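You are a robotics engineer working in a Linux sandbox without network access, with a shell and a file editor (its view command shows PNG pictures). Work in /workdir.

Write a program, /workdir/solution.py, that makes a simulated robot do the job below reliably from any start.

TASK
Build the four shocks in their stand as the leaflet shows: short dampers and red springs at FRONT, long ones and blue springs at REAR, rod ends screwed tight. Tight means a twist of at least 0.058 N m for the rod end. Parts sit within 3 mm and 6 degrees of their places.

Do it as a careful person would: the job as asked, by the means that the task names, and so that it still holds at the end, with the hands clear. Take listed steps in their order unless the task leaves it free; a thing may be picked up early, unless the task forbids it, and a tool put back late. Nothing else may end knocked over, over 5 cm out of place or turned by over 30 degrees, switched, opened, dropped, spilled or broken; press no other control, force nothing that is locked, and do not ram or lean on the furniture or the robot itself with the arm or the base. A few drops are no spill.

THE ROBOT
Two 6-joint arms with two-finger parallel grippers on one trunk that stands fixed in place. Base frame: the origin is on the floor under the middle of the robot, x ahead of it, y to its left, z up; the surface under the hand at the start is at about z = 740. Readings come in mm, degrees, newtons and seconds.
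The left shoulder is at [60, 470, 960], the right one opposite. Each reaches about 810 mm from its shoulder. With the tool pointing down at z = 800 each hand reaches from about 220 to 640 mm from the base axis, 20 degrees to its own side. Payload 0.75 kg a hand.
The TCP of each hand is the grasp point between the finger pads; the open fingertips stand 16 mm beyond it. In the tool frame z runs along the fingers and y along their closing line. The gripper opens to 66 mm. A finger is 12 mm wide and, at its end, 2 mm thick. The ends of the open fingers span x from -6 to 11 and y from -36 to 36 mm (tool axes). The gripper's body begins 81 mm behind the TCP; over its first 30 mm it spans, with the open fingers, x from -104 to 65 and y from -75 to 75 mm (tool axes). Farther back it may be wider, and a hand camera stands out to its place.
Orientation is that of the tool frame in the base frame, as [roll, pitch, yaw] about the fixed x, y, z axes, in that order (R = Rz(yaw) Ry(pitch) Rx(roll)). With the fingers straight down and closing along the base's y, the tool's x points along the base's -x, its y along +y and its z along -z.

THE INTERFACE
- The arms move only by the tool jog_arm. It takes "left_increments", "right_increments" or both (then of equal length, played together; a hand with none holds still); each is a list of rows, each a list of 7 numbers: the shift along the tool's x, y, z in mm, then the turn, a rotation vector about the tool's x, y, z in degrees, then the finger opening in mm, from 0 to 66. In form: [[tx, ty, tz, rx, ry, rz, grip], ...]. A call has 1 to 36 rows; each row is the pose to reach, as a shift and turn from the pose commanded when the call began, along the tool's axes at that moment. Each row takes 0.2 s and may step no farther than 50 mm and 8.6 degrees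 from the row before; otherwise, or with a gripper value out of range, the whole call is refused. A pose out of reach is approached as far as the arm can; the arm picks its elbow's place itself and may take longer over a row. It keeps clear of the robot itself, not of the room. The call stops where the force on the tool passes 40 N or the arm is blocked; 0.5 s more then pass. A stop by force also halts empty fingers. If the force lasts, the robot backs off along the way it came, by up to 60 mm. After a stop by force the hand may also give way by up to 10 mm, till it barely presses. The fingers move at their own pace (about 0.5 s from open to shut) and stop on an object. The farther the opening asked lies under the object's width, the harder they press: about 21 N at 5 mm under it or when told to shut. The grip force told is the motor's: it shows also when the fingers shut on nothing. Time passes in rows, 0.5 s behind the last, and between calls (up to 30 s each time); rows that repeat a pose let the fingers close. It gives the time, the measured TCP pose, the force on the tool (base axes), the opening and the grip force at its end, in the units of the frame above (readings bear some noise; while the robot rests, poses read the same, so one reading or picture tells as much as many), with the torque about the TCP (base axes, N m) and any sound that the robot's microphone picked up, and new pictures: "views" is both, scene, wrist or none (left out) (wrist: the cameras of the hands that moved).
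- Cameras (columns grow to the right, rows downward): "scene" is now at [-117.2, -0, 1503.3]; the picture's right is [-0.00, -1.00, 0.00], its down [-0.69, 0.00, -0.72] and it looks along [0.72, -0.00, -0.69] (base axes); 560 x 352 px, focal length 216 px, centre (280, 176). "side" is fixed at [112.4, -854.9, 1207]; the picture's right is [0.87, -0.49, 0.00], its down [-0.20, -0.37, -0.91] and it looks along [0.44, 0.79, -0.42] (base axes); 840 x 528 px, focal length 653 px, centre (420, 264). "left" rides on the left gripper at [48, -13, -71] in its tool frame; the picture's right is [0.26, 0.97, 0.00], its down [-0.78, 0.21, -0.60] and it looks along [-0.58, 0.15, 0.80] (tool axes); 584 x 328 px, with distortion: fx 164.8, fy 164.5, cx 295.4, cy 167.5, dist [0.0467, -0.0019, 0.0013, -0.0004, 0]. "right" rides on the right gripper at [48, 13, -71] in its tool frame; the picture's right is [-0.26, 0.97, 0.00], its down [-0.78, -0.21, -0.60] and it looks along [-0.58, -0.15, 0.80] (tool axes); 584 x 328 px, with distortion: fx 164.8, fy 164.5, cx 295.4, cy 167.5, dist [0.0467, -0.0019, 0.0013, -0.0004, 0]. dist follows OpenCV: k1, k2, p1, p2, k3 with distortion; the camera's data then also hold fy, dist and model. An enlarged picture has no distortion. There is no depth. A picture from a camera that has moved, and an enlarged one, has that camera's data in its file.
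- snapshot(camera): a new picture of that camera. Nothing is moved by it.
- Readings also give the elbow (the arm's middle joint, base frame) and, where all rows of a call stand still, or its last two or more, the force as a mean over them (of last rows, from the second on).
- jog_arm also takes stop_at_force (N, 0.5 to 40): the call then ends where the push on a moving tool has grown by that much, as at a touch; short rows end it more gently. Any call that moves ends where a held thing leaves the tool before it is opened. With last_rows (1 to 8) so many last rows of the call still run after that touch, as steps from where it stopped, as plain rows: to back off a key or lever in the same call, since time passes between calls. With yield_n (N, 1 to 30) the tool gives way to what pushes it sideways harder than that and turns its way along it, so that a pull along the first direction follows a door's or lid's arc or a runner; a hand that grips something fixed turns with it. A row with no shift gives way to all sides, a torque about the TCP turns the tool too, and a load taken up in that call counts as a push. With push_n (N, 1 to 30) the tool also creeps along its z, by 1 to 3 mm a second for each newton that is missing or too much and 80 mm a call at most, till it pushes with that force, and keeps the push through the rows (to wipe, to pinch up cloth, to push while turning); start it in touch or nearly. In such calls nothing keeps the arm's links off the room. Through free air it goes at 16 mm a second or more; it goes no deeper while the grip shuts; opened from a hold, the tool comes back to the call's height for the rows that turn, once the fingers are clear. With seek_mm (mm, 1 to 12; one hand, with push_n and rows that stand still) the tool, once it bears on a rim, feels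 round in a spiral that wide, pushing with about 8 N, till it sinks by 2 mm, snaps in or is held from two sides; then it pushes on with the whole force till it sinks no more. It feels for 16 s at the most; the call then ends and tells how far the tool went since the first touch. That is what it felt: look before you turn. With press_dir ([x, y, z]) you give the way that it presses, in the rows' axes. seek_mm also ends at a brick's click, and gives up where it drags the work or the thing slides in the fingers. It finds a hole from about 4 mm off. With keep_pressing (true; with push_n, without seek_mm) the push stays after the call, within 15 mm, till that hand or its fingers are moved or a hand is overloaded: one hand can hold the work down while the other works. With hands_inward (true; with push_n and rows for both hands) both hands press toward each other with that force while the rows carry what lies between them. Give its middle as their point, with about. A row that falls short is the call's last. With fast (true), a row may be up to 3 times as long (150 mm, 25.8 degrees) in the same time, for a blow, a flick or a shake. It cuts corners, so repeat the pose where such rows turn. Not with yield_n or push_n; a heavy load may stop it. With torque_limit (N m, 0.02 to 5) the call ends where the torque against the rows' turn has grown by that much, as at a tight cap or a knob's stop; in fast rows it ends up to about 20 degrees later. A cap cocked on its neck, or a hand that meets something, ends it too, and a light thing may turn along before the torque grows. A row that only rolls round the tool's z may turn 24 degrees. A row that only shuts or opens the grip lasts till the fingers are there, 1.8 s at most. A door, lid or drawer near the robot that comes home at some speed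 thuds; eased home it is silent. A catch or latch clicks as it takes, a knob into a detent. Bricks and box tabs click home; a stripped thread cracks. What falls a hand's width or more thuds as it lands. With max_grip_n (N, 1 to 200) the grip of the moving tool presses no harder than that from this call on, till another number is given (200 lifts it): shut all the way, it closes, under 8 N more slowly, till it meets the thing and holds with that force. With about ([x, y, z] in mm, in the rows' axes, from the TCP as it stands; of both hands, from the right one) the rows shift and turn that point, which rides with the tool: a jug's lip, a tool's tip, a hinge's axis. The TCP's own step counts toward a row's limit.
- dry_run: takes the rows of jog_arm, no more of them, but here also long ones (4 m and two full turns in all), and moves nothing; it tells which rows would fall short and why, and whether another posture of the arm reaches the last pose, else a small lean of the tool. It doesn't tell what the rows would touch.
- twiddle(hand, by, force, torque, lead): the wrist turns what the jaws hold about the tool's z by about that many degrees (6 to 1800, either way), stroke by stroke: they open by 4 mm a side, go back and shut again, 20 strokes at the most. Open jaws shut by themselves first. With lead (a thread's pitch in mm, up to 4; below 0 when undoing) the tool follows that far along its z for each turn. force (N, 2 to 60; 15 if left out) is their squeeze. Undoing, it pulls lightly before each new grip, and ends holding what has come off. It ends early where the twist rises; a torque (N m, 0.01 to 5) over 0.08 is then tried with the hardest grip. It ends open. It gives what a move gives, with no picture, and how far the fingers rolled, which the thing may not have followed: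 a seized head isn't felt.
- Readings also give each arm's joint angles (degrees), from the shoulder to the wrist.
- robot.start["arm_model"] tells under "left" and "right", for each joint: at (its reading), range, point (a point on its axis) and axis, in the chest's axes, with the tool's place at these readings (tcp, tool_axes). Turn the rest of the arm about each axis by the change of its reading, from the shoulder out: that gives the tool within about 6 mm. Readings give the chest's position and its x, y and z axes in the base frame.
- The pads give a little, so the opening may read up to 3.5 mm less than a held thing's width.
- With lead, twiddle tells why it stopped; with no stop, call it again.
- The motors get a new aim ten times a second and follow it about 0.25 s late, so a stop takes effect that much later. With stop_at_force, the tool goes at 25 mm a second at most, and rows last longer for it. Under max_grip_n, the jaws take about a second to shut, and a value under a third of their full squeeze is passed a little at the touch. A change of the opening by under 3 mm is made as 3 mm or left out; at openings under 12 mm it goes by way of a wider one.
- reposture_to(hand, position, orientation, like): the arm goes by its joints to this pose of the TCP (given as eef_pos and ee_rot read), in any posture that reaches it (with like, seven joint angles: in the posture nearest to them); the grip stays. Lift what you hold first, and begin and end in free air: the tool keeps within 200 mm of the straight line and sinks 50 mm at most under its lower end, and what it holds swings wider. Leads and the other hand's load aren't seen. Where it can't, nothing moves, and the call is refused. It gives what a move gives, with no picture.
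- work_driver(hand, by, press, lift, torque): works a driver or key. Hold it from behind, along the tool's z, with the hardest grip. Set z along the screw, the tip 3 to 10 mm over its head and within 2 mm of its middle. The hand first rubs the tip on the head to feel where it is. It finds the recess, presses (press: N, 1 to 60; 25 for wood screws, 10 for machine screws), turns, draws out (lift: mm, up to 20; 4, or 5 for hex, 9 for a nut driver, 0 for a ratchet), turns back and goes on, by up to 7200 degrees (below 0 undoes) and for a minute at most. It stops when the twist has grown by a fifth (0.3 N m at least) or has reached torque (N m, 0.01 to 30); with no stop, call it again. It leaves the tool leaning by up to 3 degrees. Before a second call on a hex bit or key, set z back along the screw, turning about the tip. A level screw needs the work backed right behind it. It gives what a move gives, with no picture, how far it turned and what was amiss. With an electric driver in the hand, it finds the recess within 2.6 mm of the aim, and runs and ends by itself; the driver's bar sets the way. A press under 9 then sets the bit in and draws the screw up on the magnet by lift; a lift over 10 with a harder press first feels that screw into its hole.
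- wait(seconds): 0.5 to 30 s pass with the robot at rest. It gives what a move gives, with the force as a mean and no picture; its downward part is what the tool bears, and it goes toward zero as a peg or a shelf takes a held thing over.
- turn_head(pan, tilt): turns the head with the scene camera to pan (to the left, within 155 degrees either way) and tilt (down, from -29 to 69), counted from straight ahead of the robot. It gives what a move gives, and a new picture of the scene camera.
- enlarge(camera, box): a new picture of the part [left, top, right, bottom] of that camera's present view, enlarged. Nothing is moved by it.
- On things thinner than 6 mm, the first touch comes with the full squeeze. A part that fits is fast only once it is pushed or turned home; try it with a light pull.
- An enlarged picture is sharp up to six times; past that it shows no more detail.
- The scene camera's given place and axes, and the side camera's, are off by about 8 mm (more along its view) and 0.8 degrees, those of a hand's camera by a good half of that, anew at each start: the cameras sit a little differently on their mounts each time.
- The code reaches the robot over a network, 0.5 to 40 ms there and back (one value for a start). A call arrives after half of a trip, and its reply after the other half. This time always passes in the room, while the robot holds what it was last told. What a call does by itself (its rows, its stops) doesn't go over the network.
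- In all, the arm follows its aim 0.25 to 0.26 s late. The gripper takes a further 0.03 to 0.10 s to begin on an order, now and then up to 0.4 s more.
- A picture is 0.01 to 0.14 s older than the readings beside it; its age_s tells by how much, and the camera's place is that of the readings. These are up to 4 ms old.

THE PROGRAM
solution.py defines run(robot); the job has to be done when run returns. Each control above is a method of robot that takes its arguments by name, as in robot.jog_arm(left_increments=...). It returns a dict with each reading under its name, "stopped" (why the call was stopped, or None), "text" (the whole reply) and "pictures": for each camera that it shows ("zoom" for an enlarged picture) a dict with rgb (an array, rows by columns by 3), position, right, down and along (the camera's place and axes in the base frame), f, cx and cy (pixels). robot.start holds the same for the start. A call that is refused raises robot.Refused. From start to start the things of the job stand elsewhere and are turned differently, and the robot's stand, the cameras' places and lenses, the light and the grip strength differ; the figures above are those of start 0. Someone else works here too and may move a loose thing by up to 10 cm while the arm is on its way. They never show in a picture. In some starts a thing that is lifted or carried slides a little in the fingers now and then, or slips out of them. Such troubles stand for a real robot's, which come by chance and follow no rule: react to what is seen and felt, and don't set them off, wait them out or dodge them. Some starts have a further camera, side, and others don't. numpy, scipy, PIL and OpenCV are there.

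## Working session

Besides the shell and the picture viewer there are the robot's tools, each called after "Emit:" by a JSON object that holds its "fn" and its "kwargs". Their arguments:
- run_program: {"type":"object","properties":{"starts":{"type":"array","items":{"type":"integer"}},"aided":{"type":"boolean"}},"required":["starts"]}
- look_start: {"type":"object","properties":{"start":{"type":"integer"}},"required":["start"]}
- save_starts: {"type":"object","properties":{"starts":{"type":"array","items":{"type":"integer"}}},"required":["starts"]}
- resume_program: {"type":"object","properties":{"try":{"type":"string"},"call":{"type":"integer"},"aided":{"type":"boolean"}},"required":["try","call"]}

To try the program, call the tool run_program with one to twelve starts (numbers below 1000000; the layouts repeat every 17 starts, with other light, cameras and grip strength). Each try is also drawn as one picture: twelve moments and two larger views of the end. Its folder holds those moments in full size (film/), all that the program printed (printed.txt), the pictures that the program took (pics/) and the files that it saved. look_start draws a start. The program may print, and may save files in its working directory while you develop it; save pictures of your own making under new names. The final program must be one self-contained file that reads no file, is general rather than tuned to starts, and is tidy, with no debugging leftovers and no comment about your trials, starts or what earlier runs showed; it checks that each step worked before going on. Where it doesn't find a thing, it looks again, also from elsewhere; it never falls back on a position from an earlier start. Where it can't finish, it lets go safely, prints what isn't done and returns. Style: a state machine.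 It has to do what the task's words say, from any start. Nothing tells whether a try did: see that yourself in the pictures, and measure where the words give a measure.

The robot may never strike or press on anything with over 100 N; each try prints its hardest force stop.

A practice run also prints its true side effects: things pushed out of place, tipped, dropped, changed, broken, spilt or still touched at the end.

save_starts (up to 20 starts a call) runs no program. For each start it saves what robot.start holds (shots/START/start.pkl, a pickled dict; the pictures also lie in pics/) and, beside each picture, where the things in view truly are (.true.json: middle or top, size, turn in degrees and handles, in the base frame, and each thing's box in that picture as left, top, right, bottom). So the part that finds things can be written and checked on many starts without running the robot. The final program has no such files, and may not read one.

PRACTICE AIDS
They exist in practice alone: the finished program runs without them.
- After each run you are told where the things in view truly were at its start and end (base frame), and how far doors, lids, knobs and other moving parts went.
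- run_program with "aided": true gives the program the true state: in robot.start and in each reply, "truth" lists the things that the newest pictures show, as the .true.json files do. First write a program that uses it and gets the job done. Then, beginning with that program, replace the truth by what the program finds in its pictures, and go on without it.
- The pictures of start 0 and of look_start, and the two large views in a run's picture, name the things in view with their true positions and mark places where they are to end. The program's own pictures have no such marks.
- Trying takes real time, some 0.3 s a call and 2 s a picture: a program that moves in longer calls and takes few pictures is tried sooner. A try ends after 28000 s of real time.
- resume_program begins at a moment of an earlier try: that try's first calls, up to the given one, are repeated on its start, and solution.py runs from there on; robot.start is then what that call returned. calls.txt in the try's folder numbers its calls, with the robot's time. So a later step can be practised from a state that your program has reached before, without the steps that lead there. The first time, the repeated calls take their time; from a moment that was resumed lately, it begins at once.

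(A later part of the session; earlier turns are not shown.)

```bash
cd /workdir; cat src/c_arm.py; cat dev/hooks.py
```

```text
# ---------------------------------------------------------------- arms

class Arm:
    """One arm: its kinematics, their calibration, and moves that allow for the joints' friction.

    Joint vectors hold waist, shoulder, elbow, forearm roll, wrist pitch and wrist roll.
    """

    # Standard errors of the joint zeros, the camera's seat, the base's place, the links' flex and the base's tilt.
    DOUBT = np.r_[[3.0] * 6, [4.0] * 3, [0.5] * 3, 50.0, 50.0, 10.0, [1.0] * 3, 0.3, 0.3]
    # Per joint: lag = sag + sag per load + direction * (play + play per load), and how far each term is in doubt.
    FRICTION = np.array([[0, 0, 0.15, 0], [0, -1.65, 0.15, 1.15], [0, -0.3, 0.2, 0.2],
                         [0, -0.8, 0.2, 0.1], [0, -0.3, 0.2, 0.1], [0, 0, 0.2, 0]])
    FRICTION_DOUBT = np.outer([0.05, 0.3, 0.15, 0.12, 0.12, 0.08], [0.7, 1.0, 0.5, 0.7])

    def __init__(self, robot, side):
        self.robot, self.side = robot, side
        start = robot.start
        model = start["arm_model"][side]
        used = [0, 1, 3, 4, 5, 6]
        shoulder, elbow, wrist = np.array(model["point"])[[1, 3, 5]]
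        self.shoulder = shoulder + start["chest position"]
        self.lengths = norm(np.array([elbow - shoulder, wrist - elbow, model["tcp"] - wrist]))
        bend = angle(elbow - shoulder, Z) * np.sign((elbow - shoulder)[:2] @ (wrist - shoulder)[:2]) - model["at"][1]
        self.mirror = model["axis"][0][2]
        self.signs = np.array([self.mirror, 1, 1, self.mirror, 1, self.mirror])
        self.zeros = np.array([0, bend, -bend, 0, 0, 0])
        self.limits = np.array(model["range"])[used] + self.zeros[:, None]
        self.limits[2, 0], self.limits[4, 0] = 4.0, 2.0
        self.used = used
        self.calibration = np.zeros(len(self.DOUBT))
        self.sightings = []
        self.held, self.adrift = None, True
        self.drift = np.zeros(6)
        self.read(start)
        self.aim = self.forward(self.q)
        self.grip = self.gap
        camera, (p, R) = View(start["pictures"][side]), self.aim
        self.camera_seat = R.T @ (camera.p - p), R.T @ camera.R
        self.friction = self.FRICTION.copy()
        self.friction_doubt = np.array([np.diag(row ** 2) for row in self.FRICTION_DOUBT])

    # --- kinematics as the motors read them

    def chain(self, q):
        upper = rot_z(q[..., 0]) @ rot_y(q[..., 1])
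        fore = upper @ rot_y(q[..., 2])
        R = fore @ rot_z(q[..., 3]) @ rot_y(q[..., 4]) @ rot_z(q[..., 5])
        elbow = self.shoulder + self.lengths[0] * upper[..., 2]
        wrist = elbow + self.lengths[1] * fore[..., 2]
        return elbow, wrist, wrist + self.lengths[2] * R[..., 2], R

    def forward(self, q):
        return self.chain(q)[2:]

    def inverse(self, p, R):
        a, b, c = self.lengths
        d = p - c * R[..., 2] - self.shoulder
        elbow = np.degrees(np.arccos(np.clip((dot(d, d) - a * a - b * b) / (2 * a * b), -1, 1)))
        waist = atan2(d[..., 1], d[..., 0])
        shoulder = atan2(norm(d[..., :2]), d[..., 2]) - atan2(b * sin(elbow), a + b * cos(elbow))
        M = (rot_z(waist) @ rot_y(shoulder + elbow)).mT @ R
        return stack(waist, shoulder, elbow, atan2(M[..., 1, 2], M[..., 0, 2]),
                     atan2(norm(M[..., :2, 2]), M[..., 2, 2]), atan2(M[..., 2, 1], -M[..., 2, 0]))

    def load(self, q):
        """Gravity's lever on each joint, about 1 at full stretch."""
        elbow, wrist, p, R = self.chain(q)
        out, middle, moment = heading(q[..., 0]), (wrist + p) / 2, np.cross(R[..., 2], -Z)
        return stack(0, dot(middle - self.shoulder, out) / 600, dot(middle - elbow, out) / 350,
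                     dot(moment, unit(wrist - elbow)), dot(moment, (R @ rot_z(-q[..., 5]))[..., 1]), 0)

    # --- calibrated kinematics

    def flex(self, q, c):
        return c[:6] + np.r_[0, c[15], c[16], c[17], c[17], 0] * self.load(q)

    def to_world(self, p, c):
        return self.shoulder + (p - self.shoulder) @ rot([c[18], c[19], 0]).T + c[12:15] - MAT_HEIGHT * Z

    def model_pose(self, q, c):
        p, R = self.forward(q + self.flex(q, c))
        return self.to_world(p, c), rot([c[18], c[19], 0]) @ R

    def camera_in_tool(self, c=None):
        c = self.calibration if c is None else c
        return self.camera_seat[0] + c[6:9], rot(c[9:12]) @ self.camera_seat[1]

    def pose(self):
        """The hand's true pose in the world."""
        p, R = self.model_pose(self.q, self.calibration)
        return p + self.drift[:3], rot(self.drift[3:]) @ R

    def camera(self):
        (p, R), (seat, axes) = self.pose(), self.camera_in_tool()
        return p + R @ seat, R @ axes

    def joints(self, p, R):
        """The joint readings at which the hand truly has this pose."""
        c = self.calibration
        tilt = rot([c[18], c[19], 0]).T
        place = self.shoulder + (p - self.drift[:3] + MAT_HEIGHT * Z - c[12:15] - self.shoulder) @ tilt.T
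        q = self.inverse(place, tilt @ rot(-self.drift[3:]) @ R)
        return q - self.flex(q - c[:6], c)

    def links(self, q):
        """Points along the arm's two links, in the world."""
        elbow, wrist = self.chain(q)[:2]
        return self.to_world(np.r_[np.linspace(self.shoulder, elbow, 6), np.linspace(elbow, wrist, 8)], self.calibration)

    def margin(self, q):
        """Degrees left to the nearest joint limit or singular posture."""
        return np.minimum(q - self.limits[:, 0], self.limits[:, 1] - q).min(-1)

    def calibrate(self):
        def misfit(c):
            seat, axes = self.camera_in_tool(c)
            rows = [c / self.DOUBT]
            for q, seen_p, seen_R, errors in self.sightings:
                p, R = self.model_pose(q, c)
                rows.append(np.r_[seen_p - p - R @ seat, rotvec(seen_R @ (R @ axes).T)]
                            / np.hypot(errors, [0.3, 0.3, 0.3, 0.08, 0.08, 0.08]))
            return np.concatenate(rows)

        fit = least_squares(misfit, self.calibration, loss="soft_l1", f_scale=2.0, x_scale=self.DOUBT, max_nfev=15)
        self.calibration, self.drift = fit.x, np.zeros(6)
        return np.abs(fit.fun[len(fit.x):]).reshape(-1, 6).max(1)

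    # --- readings and pictures

    def read(self, reply):
        """Takes the joint angles from a reply, made finer by the pose that it gives."""
        q = np.array(reply[self.side + "_joint angles"])[self.used] * self.signs + self.zeros
        seen_p = np.array(reply[self.side + "_eef_pos"])
        seen_R = Rotation.from_euler("xyz", reply[self.side + "_ee_rot"], degrees=True).as_matrix()

        def misfit(joints):
            p, R = self.forward(joints)
            return np.r_[(seen_p - p) / 0.06, rotvec(seen_R @ R.T) / 0.04, (q - joints) / 0.04]

        error = misfit(q)
        slope = np.array([error - misfit(q + 0.01 * e) for e in np.eye(6)]).T / 0.01
        self.q = q + np.linalg.lstsq(slope, error, rcond=None)[0]
        self.gap = reply[self.side + "_finger_gap"]
        self.reply = reply

    def placed(self, picture, mat=None):
        """The picture as a view in the world; the pose read with it brings the joints up to date."""
        view = View(picture, mat)
        R = view.R @ self.camera_seat[1].T
        p = view.p - R @ self.camera_seat[0]
        self.q = self.q + wrap(self.inverse(p, R) - self.inverse(*self.forward(self.q)))
        view.p, view.R = self.camera()
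        self.hide_fingers(view)
        return view

    def hide_fingers(self, view):
        p, R = self.pose()
        for finger in finger_points(self.gap, zs=(16, 0, -20, -40, -54)):
            view.block(finger @ R.T + p, 0.6 * view.scale(p))

    def look(self, doubt=1.0):
        """A wide picture; where it shows the grid, the hand's pose is corrected by it."""
        view = self.placed(self.robot.snapshot(camera=self.side)["pictures"][self.side])
        view.errors = GridLocator(view).locate(doubt)
        if view.errors is not None and doubt <= 1:
            p, R = self.camera()
            known = np.array([0.6, 0.6, 0.6, 0.15, 0.15, 0.15]) ** 2
            gain = known / (known + view.errors ** 2)
            turn = gain[3:] * rotvec(view.R @ R.T)
            shift = gain[:3] * (view.p - p) + np.cross(np.radians(turn), self.pose()[0] - p)
            self.drift = self.drift + np.r_[shift, turn]
            view.p, view.R = self.camera()
        return view

    def enlarged(self, wide, middle, half):
        middle = np.clip(middle, half, wide.size - half)
        box = [int(round(x)) for x in np.r_[middle - half, middle + half]]
        return self.placed(self.robot.enlarge(camera=self.side, box=box)["pictures"]["zoom"], wide.mat).lit_like(wide)

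    def zoom(self, wide, points, margin=6.0, most=6.0):
        """An enlarged picture that holds these world points with a margin (mm) round them."""
        points = np.atleast_2d(points)
        wide.p, wide.R = self.camera()
        local = (points - wide.p) @ wide.R
        uv = wide.pixels(local)
        pad = margin * wide.focal[0] / max(local[:, 2].min(), 20.0)
        middle = (uv.min(0) + uv.max(0)) / 2
        half = wide.size / 2 * np.clip(((np.ptp(uv, axis=0) + 2 * pad) / wide.size).max(), 1 / most, 0.9)
        view = self.enlarged(wide, middle, half)
        view.demand = 0.25
        return view

    def panorama(self, power=4.2):
        """The half of the wide view that the shut fingers leave free, stitched from enlarged pictures."""
        wide = self.placed(self.robot.snapshot(camera=self.side)["pictures"][self.side])
        focal, half = power * wide.focal[0], wide.size / (2 * power)
        size = (focal * np.array([3.0, 1.1])).astype(int)
        lens = np.array([[focal, 0, 1.5 * focal], [0, focal, focal], [0, 0, 1]])
        rgb, best = np.zeros((size[1], size[0], 3), np.float32), np.zeros(size[::-1], np.uint8)
        inland = np.minimum.outer(*(np.minimum(np.arange(n), np.arange(n)[::-1]) for n in wide.size[::-1])).astype(np.uint8)
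        for v in np.linspace(half[1], wide.centre[1] - 0.5 * half[1], 3):
            for u in np.linspace(1.25 * half[0], wide.size[0] - 1.25 * half[0], 5):
                tile = self.enlarged(wide, np.array([u, v]), half)
                (fx, fy), (cx, cy) = tile.focal, tile.centre
                warp = lens @ self.camera()[1].T @ tile.R @ np.linalg.inv([[fx, 0, cx], [0, fy, cy], [0, 0, 1]])
                depth = cv2.warpPerspective(inland, warp, size)
                rgb[depth > best] = cv2.warpPerspective(tile.rgb, warp, size)[depth > best]
                best = np.maximum(best, depth)
        p, R = self.camera()
        view = View(dict(rgb=rgb, f=focal, cx=lens[0, 2] + 0.5, cy=lens[1, 2] + 0.5, position=p,
                         right=R[:, 0], down=R[:, 1], along=R[:, 2]), wide.mat)
        view.blocked[best < 2] = 1
        self.hide_fingers(view)
        view.errors = GridLocator(view).locate(1.0)
        return view

    # --- moves

    def lag_terms(self, q, direction):
        load = self.load(q)
        return np.c_[np.ones(6), load, direction, direction * np.abs(load)]

    def lag(self, q, direction):
        """How far the command has to lead the joints while they slide that way (0: stay put)."""
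        return (self.friction * self.lag_terms(q, direction)).sum(1)

    def jitter(self, turning=True):
        """Standard error, in each joint, of the aim that the motors get; it is less while the aim does not turn."""
        p, R = self.forward(self.q)
        shaken = [self.inverse(p + 0.3 * e, R) for e in np.eye(3)] + [self.inverse(p, rot(0.25 * turning * e) @ R) for e in np.eye(3)]
        return norm(wrap(np.array(shaken) - self.inverse(p, R)).T)

    def learn_friction(self, lag, direction, pushed):
        terms, jitter = self.lag_terms(self.q, direction), self.jitter()
        for j in np.flatnonzero(pushed):
            doubt = self.friction_doubt[j] + np.diag((0.06 * self.FRICTION_DOUBT[j]) ** 2)
            variance = terms[j] @ doubt @ terms[j] + jitter[j] ** 2 + 0.06 ** 2
            surprise = lag[j] - self.friction[j] @ terms[j]
            gain = doubt @ terms[j] / (variance * max(1.0, surprise ** 2 / variance / 4))
            self.friction[j] += gain * surprise
            self.friction_doubt[j] = doubt - np.outer(gain, terms[j] @ doubt)

    def send(self, commands, **options):
        """Plays (joints, opening) commands, one a row, with rows put between those too far apart.

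        Returns why the robot stopped if the options ask for a stop; any other stop is trouble.
        """
        poses, (p0, R0), grip0 = [], self.aim, self.grip
        for q, grip in commands:
            p, R = self.forward(np.clip(q, self.limits[:, 0] + 0.05, self.limits[:, 1] - 0.05))
            turn = rotvec(R0.T @ R)
            steps = int(max(norm(p - p0) / 48, norm(turn) / 8.4)) + 1
            poses += [(p0 + (p - p0) * k / steps, R0 @ rot(turn * k / steps), grip) for k in range(1, steps + 1)]
            p0, R0 = p, R
        while poses:
            count = len(poses) if len(poses) <= 36 else min(36, len(poses) - 6)
            (p0, R0), batch, poses = self.aim, poses[:count], poses[count:]
            far = [k for k, pose in enumerate(batch) if norm(rotvec(R0.T @ pose[1])) > 150]
            if far:
                batch, poses = batch[:far[0]], batch[far[0]:] + poses
            rows = [[*map(float, np.r_[R0.T @ (p - p0), rotvec(R0.T @ R)]), float(grip)] for p, R, grip in batch]
            reply = self.robot.jog_arm(**{self.side + "_increments": rows}, **options)
            self.aim, self.grip = batch[-1][:2], batch[-1][2]
            self.read(reply)
            p, R = self.forward(self.q)
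            if reply["stopped"] or norm(p - self.aim[0]) > 70 or norm(rotvec(R @ self.aim[1].T)) > 14:
                self.aim, self.adrift = (p, R), True
                if options and reply["stopped"]:
                    return reply["stopped"]
                raise Trouble(f"the {self.side} arm was held up: {reply['stopped'] or 'it fell short'}")
        return None

    def anchor(self, q):
        """Goes to a posture by an absolute command, after which the aim is known exactly."""
        p, R = self.forward(q)
        joints = np.zeros(7)
        joints[self.used] = (q - self.zeros) * self.signs
        self.read(self.robot.reposture_to(hand=self.side, position=p.tolist(), like=joints.tolist(),
                                          orientation=Rotation.from_matrix(R).as_euler("xyz", degrees=True).tolist()))
        self.aim, self.adrift = (p, R), False

    def regain(self):
        """After a stop the aim is not known: lifts the hand clear and anchors it there."""
        if self.adrift:
            self.shift(45 * Z)
            self.anchor(self.q + self.lag(self.q, np.zeros(6)))

    def leading(self, path, grip):
        """The commands that draw the joints along these postures, and the way in which each joint slides last."""
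        commands, last, direction = [], self.q, np.zeros(6)
        for q in path:
            step = q - last
            moving = np.abs(step) > 0.02
            direction = np.where(moving, np.sign(step), direction)
            last = np.where(moving, q, last)
            commands.append((q + self.lag(q, direction), grip))
        return commands, direction

    def glide(self, path, grip=None, dwell=3, free=True):
        """Follows a list of joint postures and ends with the command in the middle of the joints' play."""
        grip = self.grip if grip is None else grip
        (commands, direction), goal = self.leading(path, grip), path[-1]
        self.send(commands + commands[-1:] * dwell + [(goal + self.lag(goal, np.zeros(6)), grip)])
        if free:
            self.learn_friction(commands[-1][0] - self.q, direction, (direction != 0) & (np.abs(self.q - goal) < 2.5))

    def relax(self):
        """Takes off whatever force the hand exerts."""
        self.send([(self.q + self.lag(self.q, np.zeros(6)), self.grip)])

    def line(self, poses, step=25.0, start=None):
        """Joint postures along straight pieces through these poses."""
        path, (p0, R0) = [], start or self.pose()
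        for p, R in poses:
            turn = rotvec(R0.T @ R)
            steps = int(max(norm(p - p0) / step, norm(turn) / min(7.0, step))) + 1
            path += [self.joints(p0 + (p - p0) * k / steps, R0 @ rot(turn * k / steps)) for k in range(1, steps + 1)]
            p0, R0 = p, R
        return path

    def sweep(self, q0, q1):
        """Postures along a straight line in the joints."""
        steps = int(max(np.abs(q1 - q0) / [3.5, 3.5, 4, 5, 5, 6.5])) + 1
        return [q0 + (q1 - q0) * k / steps for k in range(1, steps + 1)]

    def cone(self, point, pad, R, turn):
        """Postures that turn the tool from R round the upright through the point, with that point of the tool on it."""
        return [self.joints(point - turned @ pad, turned) for turned in rot_z(np.linspace(0, turn, int(abs(turn) / 7) + 2)[1:]) @ R]

    def bulk(self):
        """Points over the hand and what it holds, in the tool's frame."""
        return np.concatenate([gripper_points(self.gap)] + ([self.held.in_hand()] if self.held else []))

    def over(self, p, R, ceiling):
        """The place straight over p at which the hand and what it holds clear the ceiling."""
        return p + max(ceiling - p[2] - (self.bulk() @ R[2]).min(), 0) * Z

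    def rise(self, ceiling):
        p, R = self.pose()
        if self.over(p, R, ceiling)[2] > p[2] + 4:
            self.move(self.over(p, R, ceiling), R)

    def swing(self, p, R, ceiling, walls, grip=None):
        """Goes to a pose by the joints, with the shoulder raised wherever the way would dip under the ceiling or meet a wall."""
        path, bulk = np.array(self.sweep(self.q, self.joints(p, R))), self.bulk()
        raised = np.zeros(len(path))
        for k, q in enumerate(path[:-1]):
            spare = min(20, 7 * (k + 1), 7 * (len(path) - 1 - k))
            while raised[k] < 40:
                place, axes = self.model_pose(q - raised[k] * np.eye(6)[1], self.calibration)
                points = bulk @ axes.T + place
                if points[:, 2].min() > ceiling + spare - 3 and walls.clearance(points) > spare / 2:
                    break
                raised[k] += 1
        apart = np.abs(np.subtract.outer(*[np.arange(len(path))] * 2))
        path[:-1, 1] -= (raised - 3 * apart).max(1)[:-1]
        self.glide(list(path), grip)

    def move(self, p, R, grip=None, step=25.0, free=True):
        self.glide(self.line([(p, R)], step), grip, free=free)

    def settle(self, p, R, within=0.4, tries=6, point=np.zeros(3), weights=(1, 1, 0.5)):
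        """Corrects the pose until that point of the tool is within so many mm of its place."""
        for attempt in range(tries + 1):
            now_p, now_R = self.pose()
            error = norm((p + R @ point - now_p - now_R @ point) * weights)
            if attempt == tries or error < within and norm(rotvec(R @ now_R.T)) < 1.0:
                return error
            self.move(p, R)

    def squeeze(self, opening):
        """Works the fingers alone; returns the gap that they come to."""
        self.read(self.robot.jog_arm(**{self.side + "_increments": [[0.0] * 6 + [float(opening)]] * 2}))
        self.grip = opening
        return self.gap

    def spot(self, point):
        """Where that point of the tool is in the world."""
        p, R = self.pose()
        return p + R @ point

    def shift(self, step):
        """Shifts the command without turning it, which keeps the aim steady."""
        p, R = self.aim
        self.send([(self.inverse(p + step, R), self.grip)])

    def lower(self, point, entry, R, depth, clear=16.0):
        """Lowers a point of the tool onto entry and up to depth beyond it; returns how deep it got.

        The steps keep within the fan of directions in which no joint has to turn back.
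        """
        out = unit((entry - self.shoulder) * [1, 1, 0])
        side = np.cross(Z, out)
        elbow, wrist = self.chain(self.joints(entry - R @ point, R))[:2]
        least, most = (link[2] / dot(link, out) for link in (wrist - elbow, wrist - self.shoulder))
        slant = min(-0.05, most - 0.15)
        start = entry - R @ point + clear * (Z - slant * out) - 2.8 * side
        self.move(start + 8 * (Z - slant * out) - 3 * side, R)
        q = self.joints(start, R)
        sliding = np.sign(q - self.q) * [0, 0, 0, 1, 1, 1] + [1, 1, 1, 0, 0, 0]
        self.send([(q + self.lag(q, sliding), self.grip)] * 2)
        parked, last_aside, stalled, lowest = False, np.inf, 0.0, np.inf
        while True:
            offset = self.spot(point) - entry
            trace(offset @ np.array([out, side, Z]).T)
            height, aside = offset[2], -dot(offset, side)
            if height < lowest - 0.4:
                lowest, stalled = height, 0.0
            if height < -depth or stalled > (4.5 if height < 2 else 9):
                return -height
            down = np.clip(0.3 * abs(height), 1.0, 2.5)
            wide = dot(offset, out) + slant * max(height, 0)
            outward = np.clip(slant * down * (height > 0) - 0.45 * (wide - 0.2) * (height > 0), (least - 0.15) * down, most * down)
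            if parked or height < 0.5:
                sideways = 0.0
            elif aside < 0.65:
                parked, sideways = True, -1.3
            else:
                sideways = np.clip(0.5 * (aside - 0.3), 0.2, 1.6) + 0.25 * (last_aside - aside < 0.1)
            self.shift(outward * out + sideways * side - down * Z)
            last_aside, stalled = aside, stalled + down



import pickle,time,os,sys,traceback,zlib
np.set_printoptions(precision=1,suppress=True,linewidth=200)
NOTES=[]; PICS={}; TRACE=[]; STROKES=[]; DEV={}
def _f(x):
    if isinstance(x,(float,np.floating)): return '%.2f'%x if abs(x)<1 else '%.1f'%x
    if isinstance(x,np.ndarray): return '('+','.join('%.1f'%v for v in x.ravel())+')'
    return str(x)
def note(*a):
    NOTES.append(' '.join(map(_f,a))); open('notes.txt','a').write(NOTES[-1]+'\n')
def trace(x): TRACE.append(x)
def traced():
    t=[x for x in TRACE if x[2]<2.5][:1]+TRACE[-1:]; n=len(TRACE); TRACE.clear(); return '%d:'%n+''.join(map(_f,t))
def roll(A): return np.array(A.reply[A.side+'_wrist_torque'])@A.forward(A.q)[1][:,2]
def stroked(A,start,now,error,gap,stopped): STROKES.append('%.0f>%.0f e%.1f g%.1f/%.1f t%.2f%s'%(start,now,error,gap,A.gap,roll(A),' STOP '+str(stopped)[:12] if stopped else ''))
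def strokes():
    t='\n   '+' | '.join(STROKES); STROKES.clear(); return t
def dump(v):
    return dict(v.__dict__,rgb=cv2.imencode('.jpg',np.clip(v.rgb,0,255).astype(np.uint8),[1,96,cv2.IMWRITE_JPEG_SAMPLING_FACTOR,cv2.IMWRITE_JPEG_SAMPLING_FACTOR_444])[1],blocked=cv2.imencode('.png',(v.blocked>.5).astype(np.uint8))[1],maps={})
def keep(name,v,shape=None,p=None,R=None):
    PICS['%d h%d %s'%(len(PICS),DEV['job'].hops,name)]=(dump(v),None if shape is None else outline(v,shape,p,R)[0]@R.T+p,(p,R))
def shot(job,views):
    for v in views: keep('pano',v)
    note('  parts',' '.join('%s%s(%d,%d,%d)'%(short(p),'' if p.upright() else '_',*p.at(p.height/2)) for p in job.bench.loose))
def short(p):
    c={'damper':'d','spring':'s','cup':'c','rod end':'e'}[p.kind]; return c.upper() if p.long else c
def describe(h):
    f=lambda R:'%d/%d'%(round(azimuth(R)),round(atan2(-R[2,0],-R[2,2])))
    return '%s%s(%d,%d) %s %s>%s%s c%.0f @%d'%(short(h.part),'' if h.part.upright() else '_',*h.part.at(h.part.waist)[:2],h.arm.side[0].upper()+'P'*h.pinch,f(h.part.R@h.grasp),f(h.goal.R@h.grasp),'#%d'%h.slot if h.slot is not None else '(%d,%d)'%tuple(h.goal.at(h.goal.waist)[:2])+'_'*(not h.goal.upright()),h.cost,DEV['robot'].n)
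class Count:
    def __init__(s,robot,n=0): s.r=robot; s.n=n; s.start=robot.start; s.Refused=robot.Refused
    def __getattr__(s,k):
        f=getattr(s.__dict__['r'],k)
        def g(**a):
            s.n+=1; return f(**a)
        return g
def checkpoint(job):
    robot=DEV['robot']
    class Pk(pickle.Pickler):
        def persistent_id(s,o): return 'robot' if o is robot else o.__name__ if isinstance(o,type) and globals().get(o.__name__) is o and o.__module__==Count.__module__ else None
    for A in job.arms: A.reply={k:v for k,v in A.reply.items() if k!='pictures'}
    with open('ck%d.pkl'%(job.hops+1),'wb') as f: Pk(f).dump((robot.n,job))
def restore(path,robot):
    class Up(pickle.Unpickler):
        def persistent_load(s,k): return robot if k=='robot' else globals()[k]
    robot.n,obj=Up(open(path,'rb')).load(); return obj
RESUME=None; UNTIL=999
_choose=Job.choose
def _ch(self):
    if self.hops>=UNTIL: checkpoint(self); return self.finish
    return _choose(self)
_ch.__name__='choose'; Job.choose=_ch
def run(robot):
    robot=DEV['robot']=Count(robot); t=time.time()
    try:
        job=DEV['job']=restore(RESUME,robot) if RESUME else Job(robot)
        job.run(job.choose if RESUME else job.calibrate)
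    except Exception: note('CRASH',traceback.format_exc()[-700:])
    finally:
        pickle.dump((PICS,[]),open('log.pkl','wb'))
        print('hops',DEV['job'].hops,'calls',robot.n,'%.0f s cpu %.0f'%(time.time()-t,time.process_time()),[n[8:90] for n in NOTES if n.startswith('TROUBLE')][:6],[n for n in NOTES if n.startswith('CRASH')])
```

```bash
cd /workdir; cat src/d_parts.py src/f_plan.py
```

```text
# ---------------------------------------------------------------- the parts and the gripper

def ring(radius, z, count=32):
    a = np.arange(count) * 360.0 / count
    return stack(radius * cos(a), radius * sin(a), z)


def lathe(*profile):
    """Corner points of a convex turned piece with these (radius, height) steps."""
    return np.concatenate([ring(radius, z) for radius, z in profile])


def eye(z, *profile):
    """A turned piece on edge at that height, with its bore along x."""
    return lathe(*profile)[:, ::-1] + z * Z


def patch(half_x, half_y, y):
    return np.array([[sx * half_x, y + sy * half_y, 0.0] for sx in (-1, 1) for sy in (-1, 1)])


def block(xs, ys, zs, step):
    """Points over the surface of a box."""
    axes = [np.linspace(low, high, int((high - low) / step) + 2) for low, high in (xs, ys, zs)]
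    points = np.stack(np.meshgrid(*axes), -1).reshape(-1, 3)
    return points[((points == points.min(0)) | (points == points.max(0))).any(1)]


PAD = np.array([2.7, 0.0, 11.0])    # middle of the fingertips' pads in the tool frame
FINGER = np.array([[-68, -30, 26, 5, 31], [-40, -27, 26, 4, 29], [-20, -18, 18, 3, 19],
                   [0, -9, 12, 1, 9], [16, -2, 8, 0, 2]], float)    # z, x from, x to, y from, y to
HAND = [((-40, 30), (-76, 76), (-108, -68)), ((-45, 28), (-32, 32), (-240, -108)),
        ((-117, -55), (-28, 28), (-152, -92)), ((40, 70), (-24, 24), (-88, -60))]
HAND_POINTS = np.concatenate([block(*box, step=24) for box in HAND])


def finger_points(gap, zs=(16, 12, 7, 1, -6, -14, -22, -31, -40, -54, -68)):
    x0, x1, y0, y1 = (np.interp(zs, FINGER[:, 0], column) for column in FINGER.T[1:])
    finger = np.concatenate([stack(x, y + gap / 2, zs) for x in (x0, (x0 + x1) / 2, x1) for y in (y0, y1)])
    return finger, finger * [1, -1, 1]


def gripper_points(gap):
    return np.concatenate([*finger_points(gap), HAND_POINTS])


def beyond(*excess):
    """Signed distance from a box, given how far a point lies outside it along each axis."""
    excess = stack(*excess)
    return norm(np.maximum(excess, 0)) + np.minimum(excess.max(-1), 0)


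def gripper_distance(points, gap):
    """How far these points, given in the tool's frame, are from the hand."""
    x, y, z = points[..., 0], np.abs(points[..., 1]), points[..., 2]
    x0, x1, y0, y1 = (np.interp(z, FINGER[:, 0], column) for column in FINGER.T[1:])
    boxes = [((x0, x1), (y0 + gap / 2, y1 + gap / 2), FINGER[[0, -1], 0])] + HAND
    return np.min([beyond(*(np.maximum(low - v, v - high) for v, (low, high) in zip((x, y, z), box))) for box in boxes], 0)


class Shape:
    """Convex pieces of one colour (None: known by edges alone), and covers that may hide some of their outline.

    On a creased shape the pieces are listed from the top down, and each also shows against those behind it.
    """

    def __init__(self, colour, pieces, covers=(), solid=True, creased=False):
        self.colour, self.pieces, self.covers = colour, list(pieces), list(covers)
        self.solid, self.creased, self.roughness = solid, creased, 0.06 if solid else 0.3


def damper_shape(neck, tab=False):
    pieces = [lathe((9.75, 35), (9.75, neck - 8.5), (6.7, neck - 6.2)), lathe((6.7, neck - 6.2), (5.8, neck))]
    if tab:
        pieces.append(np.array([[x * sx, y * sy, z] for x, y, z in ((3.1, 3.4, 0), (3.1, 6, 3.8), (3.1, 6, 14.7))
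                                for sx in (-1, 1) for sy in (-1, 1)]))
    return Shape("black", pieces, [lathe((11.5, 14.7), (11.5, 24.5)), lathe((13, 28), (13, 35))])


CUP = Shape("white", [lathe((12.5, 7.9), (7.05, 14)), lathe((12.5, 3.8), (12.5, 7.9))], creased=True)
CUP_EDGES = Shape(None, [ring(2.3, 14), ring(7.05, 14), *CUP.pieces, lathe((8.75, -0.1), (10, 3.8)), ring(8.75, -0.1)], creased=True)
STAND_TOP, RACK_TOP, BOARD_TOP = 25.5, 22.0, 13.8
SLOT_PLACES = 56.0 * np.array([1.5, 0.5, -0.5, -1.5])    # along the stand, from FRONT to REAR
STAND = [Shape("red", [patch(19, 12, 56)]), Shape("blue", [patch(19, 12, -56)]),
         Shape("black", [patch(3.9, 6.4, y) for y in SLOT_PLACES])]
ROD_END = Shape("black", [lathe((5.1, 0), (5.5, 0.4), (5.5, 9.7), (3.7, 13)),
                          eye(18, (6.1, -3.7), (7, -2.9), (7, 2.9), (6.1, 3.7))])


KINDS = ["damper", "spring", "cup", "rod end"]    # in the leaflet's order
TAB = 14.7


class Part:
    """A part with its foot at p and its axis along R's z; an eye's bore runs along R's x."""

    def __init__(self, kind, long=False, p=np.zeros(3), R=np.eye(3)):
        self.kind, self.p, self.R = kind, np.array(p, float), R
        self.round = kind in ("spring", "cup")
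        self.long = long and kind in ("damper", "spring")
        self.extra = extra = 16.0 * self.long
        self.neck = neck = 73.0 + 12 * self.long
        # Outline as (radius, top) steps; height of its coloured middle; height, gap and opening of its grip.
        self.steps, self.middle, self.waist, self.gaps, self.opening = {
            "damper": ([(6.5, TAB), (13, 35), (9.75, neck), (2, 108 + extra)], 14 + neck / 2, neck - 19, (16.5, 20), 30),
            "spring": ([(12.5, 58 + extra)], 29 + extra / 2, 44 + extra, (21.5, 25.5), 36),
            "cup": ([(12.5, 9), (9.5, 14)], 9, 8.5, (21.5, 25.5), 36),
            "rod end": ([(5.5, 11), (7, 25)], 9, 18.5, (6, 14.2), 26)}[kind]
        self.height, self.radius = self.steps[-1][1], max(self.steps)[0]
        self.shape = {"damper": damper_shape(neck), "cup": CUP, "rod end": ROD_END,
                      "spring": Shape("blue" if long else "red", [lathe((11.9, 0.3), (11.9, 57.7 + extra))], solid=False)}[kind]
        self.seat = None

    def __str__(self):
        return {"damper": ("short ", "long "), "spring": ("red ", "blue ")}.get(self.kind, [""])[self.long] + self.kind

    def detail(self, held=False):
        """The shape by which the part is measured; a standing damper's tab is hidden in its slot."""
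        if self.kind == "damper" and (held or not self.upright()):
            return damper_shape(self.neck, tab=True)
        return CUP_EDGES if self.kind == "cup" else self.shape

    def moved(self, p, R):
        part = copy.copy(self)
        part.p, part.R = np.array(p, float), R
        return part

    def hull(self):
        """Sets of points round the part as it stands, one for each step of its outline."""
        bottoms = [0] + [top for _, top in self.steps]
        return [lathe((radius, bottom), (radius, top)) @ self.R.T + self.p for (radius, top), bottom in zip(self.steps, bottoms)]

    def in_hand(self):
        return np.concatenate(self.moved(*self.seat).hull())

    def at(self, height):
        return self.p + height * self.R[:, 2]

    def ends(self):
        """The ends of the stretch by which the part is recognised."""
        return [self.at(35 * (self.kind == "damper" and self.upright())), self.at(min(self.height, self.neck))]

    def upright(self):
        return self.R[2, 2] > 0.9

    def beads(self):
        """The part as a row of balls: x, y, z and radius."""
        heights = np.linspace(4, self.height - 4, int(self.height / 8) + 1)
        return np.array([[*self.at(h), next(radius for radius, top in self.steps if top >= h)] for h in heights])

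    def posts(self):
        """The part as upright posts: rows of x, y, radius and top."""
        if self.upright():
            return [[*self.at(top)[:2], radius, self.at(top)[2]] for radius, top in self.steps]
        return [[x, y, radius, z + radius] for x, y, z, radius in self.beads()]

    def distance(self, other):
        a, b = self.beads()[:, None], other.beads()
        return (norm(a[..., :3] - b[..., :3]) - a[..., 3] - b[..., 3]).min()

    def rests(self):
        """The ways in which the part may rest, the usual one first: its middle's height over the floor, and attitudes."""
        def turned(tilt, period=360, roll=0):
            return rot_z(np.arange(0, period, 15.0)) @ rot_y(tilt) @ rot_z(roll)

        upright = np.eye(3)[None]
        return {"damper": [(self.middle - TAB, upright), (11.3, turned(95))],
                "spring": [(self.middle, upright), (12.5, turned(90))],
                "cup": [(self.middle, upright), (12.6, turned(45)), (12.5, turned(90)), (8.5, turned(130)), (5.0, rot_y(180)[None])],
                "rod end": [(self.middle, turned(0, 180)), (5.1, turned(95)), (6.2, turned(85, roll=90))]}[self.kind]

    def resting(self, point, R, height=None):
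        """The part with that attitude and with its middle, or that height of its axis, at the point."""
        return self.moved(point - (self.middle if height is None else height) * R[:, 2], R)

    def floor(self):
        return max(np.concatenate(self.hull())[:, 2].min(), 0.0)


class Slab:
    """A block on the mat; with a slope it leans back along its own x."""

    def __init__(self, middle, yaw, half, top, slope=0.0):
        self.middle, self.yaw, self.half, self.top, self.slope = middle * [1, 1, 0], yaw, half, top, slope

    def aside(self, points):
        u, v, z = np.moveaxis((points - self.middle) @ rot_z(self.yaw), -1, 0)
        return np.maximum(np.abs(u - self.slope * z) - self.half[0], np.abs(v) - self.half[1])

    def pegs(self):
        along = heading(self.yaw + 90)
        return [[*(self.middle + y * along)[:2], 2.5, self.top + 7] for y in (-63, -21, 21, 63) if self.top == BOARD_TOP]

    def corners(self):
        return np.concatenate([patch(*self.half, 0) + z * Z for z in (0, self.top)]) @ rot_z(self.yaw).T + self.middle


class Obstacles:
    """Everything on the mat as upright posts and slabs; higher is always clearer."""

    ROOM = 12.0
    TILES = stack(np.arange(5.0, 1000, 10)[:, None], np.arange(-795.0, 800, 10), 0)

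    def __init__(self, posts, slabs):
        self.posts, self.slabs = np.array(posts, float).reshape(-1, 4), slabs
        self.tops = np.full(self.TILES.shape[:2], -np.inf)
        self.balls = [np.zeros((0, 4))]
        for x, y, radius, top in self.posts:
            self.balls += [stack(x, y, np.arange(top - radius, max(top - 48, 0), -6.0), radius),
                           np.c_[ring(radius, top, int(radius / 1.5)) + [x, y, 0], np.zeros(int(radius / 1.5))]]
            low, high = (self.tile(np.array([x, y]) + sign * (radius + self.ROOM)) for sign in (-1, 1))
            area = self.tops[low[0]:high[0] + 1, low[1]:high[1] + 1]
            np.maximum(area, top, out=area)
        self.balls = np.concatenate(self.balls)
        for slab in slabs:
            self.tops = np.maximum(self.tops, np.where(slab.aside(self.TILES) < self.ROOM + 7, slab.top, -np.inf))

    def tile(self, xy):
        return np.clip((xy + [0, 800]) // 10, 0, np.array(self.tops.shape) - 1).astype(int)

    def ceiling(self):
        return self.posts[:, 3].max(initial=131.0) + 14

    def clearance(self, points, floor=0.0):
        """The least distance, up to ROOM, from each set of points to an obstacle that rises above the floor."""
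        tile = self.tile(points[..., :2])
        close = points[..., 2] < self.tops[tile[..., 0], tile[..., 1]] + self.ROOM
        near, least = points[close], np.full(close.shape, self.ROOM)
        room = np.full(len(near), self.ROOM)
        for x, y, radius, top in self.posts:
            some = np.flatnonzero((np.abs(near[:, 0] - x) < radius + self.ROOM) & (np.abs(near[:, 1] - y) < radius + self.ROOM))
            room[some] = np.minimum(room[some], beyond(norm(near[some, :2] - [x, y]) - radius, near[some, 2] - top))
        for slab in self.slabs:
            if slab.top > floor + 3:
                room = np.minimum(room, beyond(slab.aside(near), near[:, 2] - slab.top))
        least[close] = room
        return least.min(-1)

    def room(self, p, R, gap, floor=0.0):
        """The clearance of the hand at each pose; thin posts are also checked against its solid shape."""
        balls = self.balls[norm(self.balls[:, :2] - p[:, :2].mean(0)) < 220 + norm(np.ptp(p, axis=0))]
        local = (balls[:, :3] - p[:, None]) @ R
        close = (np.abs(local[..., 1]) < 95) & (np.abs(local[..., 0] + 24) < 115) & (local[..., 2] < 35)
        least = np.full(close.shape, self.ROOM)
        least[close] = gripper_distance(local[close], gap) - np.broadcast_to(balls[:, 3], close.shape)[close]
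        return np.minimum(least.min(-1, initial=self.ROOM), self.clearance(gripper_points(gap) @ R.mT + p[:, None], floor))
# ---------------------------------------------------------------- planning

TILTS = np.arange(-150.0, 151.0, 5.0)     # of the fingers against a part's axis
SPINS = np.arange(-180.0, 180.0, 7.5)     # of the fingers round it
STROKE = 90.0
SPOTS = stack(np.array([290.0, 355.0, 420.0])[:, None], np.arange(-280.0, 281.0, 70.0), 0).reshape(-1, 3)
NEVER = 1000.0

# One pick and place: the tool's attitude in the part's frame, the part as it is to end, its slot if any,
# and whether the grasp is a mere pinch that lets the part turn in the fingers.
Hop = namedtuple("Hop", "cost arm part grasp goal slot pinch", defaults=[NEVER] + [None] * 5 + [False])
PINCH_WAIST, PINCH_OPENING = 12.5, 34


def pads_at(point, R, floor=0.0):
    """The TCP that puts the pads at the point, or higher where the fingertips would touch the floor."""
    dip = 5 * np.abs(R[..., 2, 2]) + 5.3 * np.abs(R[..., 2, 0])
    return point + np.maximum(floor + 0.8 + dip - point[2], 0)[..., None] * Z - R @ PAD


def posture_cost(arm, p, R):
    """Grows as the arm nears a joint limit, full stretch or a straight wrist."""
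    q = arm.joints(p, R)
    room = stack(arm.margin(q) / 10, (q[..., 2] - 12) / 24, (q[..., 4] - 12) / 18).min(-1)
    return np.where(room > 0.15, 10 * np.clip(1 - room, 0, 1) ** 2, NEVER) + np.abs(q[..., 3]) / 90 + np.abs(q[..., 5]) / 120


def access_cost(arm, obstacles, p, R, gap, floor, leeway=0.0):
    """Cost of coming straight down to each pose from over the obstacles and working there with that opening."""
    cost = posture_cost(arm, p, R)
    for lift in np.linspace(0, max(obstacles.ceiling() - floor, 20), 4)[1:]:
        fit = cost < NEVER
        cost[fit] = np.maximum(cost[fit], posture_cost(arm, p[fit] + lift * Z, R[fit]))
    fit, hand, floor = cost < NEVER, gripper_points(gap), min(floor, STAND_TOP)
    if fit.any():
        heights = R[fit][:, 2] @ hand.T + p[fit][:, 2:] + np.where(hand[:, 2] > -10, 7, -1) - floor
        room = np.minimum(obstacles.room(p[fit], R[fit], gap, floor) + leeway, heights.min(1))
        cost[fit] += np.where(room > 1.0, 14 * np.clip(1 - room / 8, 0, 1) ** 2, NEVER)
    return cost


def grasps(part):
    """The tool's attitudes in the part's frame, by tilt and spin; a rod end is held by its rim or by its faces."""
    return attitude(SPINS[::12] if part.kind == "rod end" else SPINS, TILTS[:, None])


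def alike(part, cost):
    """For each grasp, the least cost among the grasps that hold the part in the same way."""
    if part.round:
        return np.broadcast_to(cost.min(-1, keepdims=True), cost.shape)
    return np.minimum(cost, np.roll(cost, cost.shape[-1] // 2, -1))


def hold_costs(arm, obstacles, part, attitudes=None):
    """Cost, by attitude and grasp, of working on the part where it is; the attitudes turn it round its waist."""
    tools = (part.R[None] if attitudes is None else attitudes)[:, None, None] @ grasps(part)
    usable = (np.abs(tools[..., 2, 1]) < 0.1) & (tools[..., 2, 2] < -0.3)
    cost = np.full(usable.shape, NEVER)
    if usable.any():
        _, first, index = np.unique(np.round(tools[usable].reshape(-1, 9) @ np.sqrt(np.arange(2, 11)) ** 3, 5), True, True)
        R, floor = tools[usable][first], part.floor()
        cost[usable] = access_cost(arm, obstacles, pads_at(part.at(part.waist), R, floor), R, part.opening, floor)[index]
    return cost


def slot_costs(arm, obstacles, part):
    """Attitudes of a part at its place in the stand, and the cost of each grasp; a rod end needs room for a stroke."""
    attitudes = rot_z(SPINS) if part.kind == "rod end" else part.R[None]
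    cost = hold_costs(arm, obstacles, part, attitudes)
    if part.kind == "rod end":
        sweep = np.array([np.roll(cost, k, 0) for k in range(int(STROKE / 7.5) + 1)])
        cost = 0.7 * sweep.max(0) + 0.3 * sweep.mean(0) + NEVER * (sweep.max(0) >= NEVER) + [0, 25, 0, 25]
    if part.kind == "damper":
        cost = np.max([np.roll(cost, k, -1) for k in (-1, 0, 1)], 0)
    backward = np.where((TILTS < -20) & (part.kind == "damper"), 25, NEVER)
    steep = np.where(part.kind == "rod end", 15 * (TILTS > 50), 0)
    return attitudes, cost + np.where(TILTS < 15, backward, ((TILTS - 32) / 14) ** 2 + steep)[:, None]


class Planner:
    """Chooses the next pick and place, by way of free slots or of the mat where one grasp does not do."""

    def __init__(self, arms, bench, failed):
        self.arms, self.bench, self.failed, self.memo = arms, bench, failed, {}

    def remembered(self, function, part, *arguments):
        key = function.__name__, part if part.kind == "damper" else str(part), arguments
        if key not in self.memo:
            self.memo[key] = function(part, *arguments)
        return self.memo[key]

    def surroundings(self, part, later):
        """The obstacles without that part; if later, with the shocks as they will stand when it is due."""
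        kinds = KINDS[:KINDS.index(part.kind)] if later else []
        return self.bench.obstacles(part, more=[self.bench.due(index, kind) for index in range(4) for kind in kinds])

    def shunned(self, part, tools):
        """Extra cost of the tool's attitudes that are like those of failed tries on the same spot."""
        tried = [R for point, R in self.failed if norm(point - part.at(part.middle)) < 15]
        return sum((12 * np.exp((np.sum(tools * R, (-1, -2)) - 3) / 0.15) for R in tried), np.zeros(tools.shape[:-2]))

    def slot_options(self, part, index):
        """The poses of the part in that slot, and the cost by arm, pose and grasp."""
        goal = self.bench.due(index, part.kind, part.long if part.kind == "damper" else None)
        tables = [slot_costs(arm, self.surroundings(part, True), goal) for arm in self.arms]
        return [(goal, R, index) for R in tables[0][0]], np.array([cost for _, cost in tables])

    def free_spots(self):
        obstacles = self.bench.obstacles()
        return [spot for spot in SPOTS if obstacles.clearance(np.r_[ring(36, 5), ring(18, 5)] + spot) > 10]

    def stations(self, part, upright):
        """Places where the part may wait, like slot_options."""
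        bench = self.bench
        if part.kind == "damper":
            free = [index for index in range(4) if not bench.shocks[index] and not bench.parked(index)]
            return [self.remembered(self.slot_options, part, index) for index in free]
        obstacles, options = self.surroundings(Part(part.kind, part.long), True), []
        for spot in self.free_spots():
            for height, attitudes in part.rests()[:1 if upright else None]:
                goal = part.resting(spot + height * Z, attitudes[0])
                goal.p[:2] += (spot - goal.at(part.waist))[:2]
                costs = np.array([hold_costs(arm, obstacles, goal, attitudes) for arm in self.arms])
                options.append(([(goal, R, None) for R in attitudes], costs))
        return options

    def route(self, part, fetch=False, later=False):
        """The first hop of the part's cheapest way into the stand; if fetch, a hop to a place where it can wait."""
        bench, hop_cost = self.bench, 25 if part.kind == "damper" else 12
        options = [self.remembered(self.slot_options, part, index) for index in bench.wanting(part) if bench.parked(index) in (None, part)]
        if not options:
            return Hop()
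        faces = np.array([0, 3, 0, 3]) if part.kind == "rod end" else 0
        start = np.array([hold_costs(arm, self.surroundings(part, later), part)[0] for arm in self.arms])
        start += faces + self.shunned(part, part.R @ grasps(part))
        places, costs = sum((item[0] for item in options), []), np.concatenate([item[1] for item in options], 1)
        onward = alike(part, costs.min(1))
        options = self.remembered(self.stations, part, part.upright()) if fetch or (start + onward).min() > hop_cost + 3 else []
        costs = costs + NEVER * fetch
        if options:
            waiting = np.concatenate([item[1] for item in options], 1)
            for _ in range(3):
                via = waiting + ((waiting + faces + onward[:, None]).min((0, 2, 3)) + hop_cost)[:, None, None]
                onward = np.minimum(onward, alike(part, via.min(1)))
            places, costs = places + sum((item[0] for item in options), []), np.concatenate([costs, via], 1)
        total = start + alike(part, costs.min(1))
        side, tilt, spin = np.unravel_index(total.argmin(), total.shape)
        choice = np.where(alike(part, np.arange(total.shape[-1]) != spin), np.inf, costs[side, :, tilt])
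        place, turned = np.unravel_index(choice.argmin(), choice.shape)
        (goal, R, slot), held = places[place], grasps(part)[tilt]
        goal = goal.resting(goal.at(part.waist), R @ held[turned] @ held[spin].T, part.waist)
        return Hop(total.min(), self.arms[side], part, held[spin], goal, slot)

    def pinch(self, part, leeway):
        """A hop that brings a lying rod end out into the open, gripped any way round; leeway shrinks the obstacles."""
        tools, floor, best = attitude(SPINS, TILTS[np.abs(TILTS - 5) < 48, None]), part.floor(), Hop()
        obstacles, spots = self.bench.obstacles(part), self.free_spots()
        crosswise = np.abs(tools[..., 1] @ part.R[:, 2])
        awkward = 10 * crosswise * np.sqrt(1 - crosswise ** 2) + 2 * crosswise + self.shunned(part, tools)
        for arm in self.arms:
            point = part.at(PINCH_WAIST)
            start = access_cost(arm, obstacles, pads_at(point, tools, floor), tools, PINCH_OPENING, floor, leeway) + awkward
            for spot in sorted(spots, key=lambda spot: norm(spot - [355, -arm.mirror * 170, 0]))[:3]:
                there = spot + (point[2] - floor) * Z
                end = access_cost(arm, obstacles, pads_at(there, tools), tools, PINCH_OPENING, 0)
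                total = start + end.min(1, keepdims=True)
                lean, spin = np.unravel_index(total.argmin(), total.shape)
                if total.min() < best.cost:
                    grasp = part.R.T @ tools[lean, spin]
                    goal = part.resting(there, tools[lean, end[lean].argmin()] @ grasp.T, PINCH_WAIST)
                    best = Hop(total.min(), arm, part, grasp, goal, None, True)
        return best

    def put_away(self, arm):
        """A hop that ends with the held part on a free spot of the mat, as nearly at rest as the hand allows."""
        part, obstacles, best = arm.held, self.bench.obstacles(), Hop(np.inf)
        tools = attitude(SPINS, TILTS[np.abs(TILTS - 5) < 53, None])
        tilt = angle(tools @ part.seat[1][:, 2], Z)
        unrest = np.minimum(np.abs(tilt - 90), tilt + NEVER * (part.kind == "damper"))
        points = part.in_hand() @ tools.mT
        for spot in SPOTS:
            p = spot - points[..., 2].min(-1)[..., None] * Z
            cost = access_cost(arm, obstacles, p, tools, PINCH_OPENING, 0) + unrest / 2 + norm(spot - [355, -arm.mirror * 100, 0]) / 40
            cost += 5 * (obstacles.ROOM - obstacles.clearance(ring(part.height / 2 + 25, 5) + spot))
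            pick = np.unravel_index(cost.argmin(), cost.shape)
            if cost.min() < best.cost:
                goal = part.moved(p[pick] + tools[pick] @ part.seat[0], tools[pick] @ part.seat[1])
                best = Hop(cost.min(), arm, part, part.seat[1].T, goal, None, True)
        return best

    def turning(self, index):
        """The hand and the stroke with which the rod end in that slot is best turned."""
        part = self.bench.shocks[index][-1]
        places, costs = self.slot_options(part, index)
        costs = costs + self.shunned(part, np.array([R for _, R, _ in places])[:, None, None] @ grasps(part))
        side, place, tilt, spin = np.unravel_index(costs.argmin(), costs.shape)
        goal, R, _ = places[place]
        return Hop(costs.min(), self.arms[side], part, grasps(part)[tilt, spin], goal.moved(goal.p, R), index)

    def way_out(self, part, fetch=False):
        """The part's route, or a pinch where the route of a lying rod end is poor."""
        hop = self.route(part, fetch)
        if part.kind == "rod end" and not part.upright() and hop.cost > 42:
            pinches = [self.pinch(part, leeway) for leeway in (0, 3)]
            hop = min(hop, *(pinch._replace(cost=pinch.cost + extra) for pinch, extra in zip(pinches, (42, 70))), key=lambda hop: hop.cost)
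        return hop

    def next_hop(self, kind):
        """The next hop towards mounting a part of that kind, or None."""
        bench = self.bench
        spare = [part for part in bench.loose if part.kind != "damper"]
        if kind == "damper":
            for part in spare:
                if bench.stand_slabs()[0].aside(part.p) < 170 and part.p[0] > bench.stand[0][0] - 50:
                    later = self.route(part, later=True).cost
                    hop = self.way_out(part, fetch=True) if later > 15 else Hop()
                    if hop.cost < min(later - 3, NEVER):
                        return hop
        due = [part for part in bench.loose if part.kind == kind]
        if kind == "damper":
            due = [part for part in due if part.long] or due
        hop = min((self.way_out(part) for part in due), key=lambda hop: hop.cost, default=Hop())
        if hop.cost < NEVER:
            return hop
        goals = due + [bench.due(index, kind) for part in due for index in bench.wanting(part)]
        distances = {part: min((part.distance(goal) for goal in goals if goal is not part), default=np.inf) for part in spare}
        hops = (self.way_out(part, fetch=True) for part in sorted(spare, key=distances.get) if distances[part] < 110)
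        return next((hop for hop in hops if hop.cost < NEVER), None)
```

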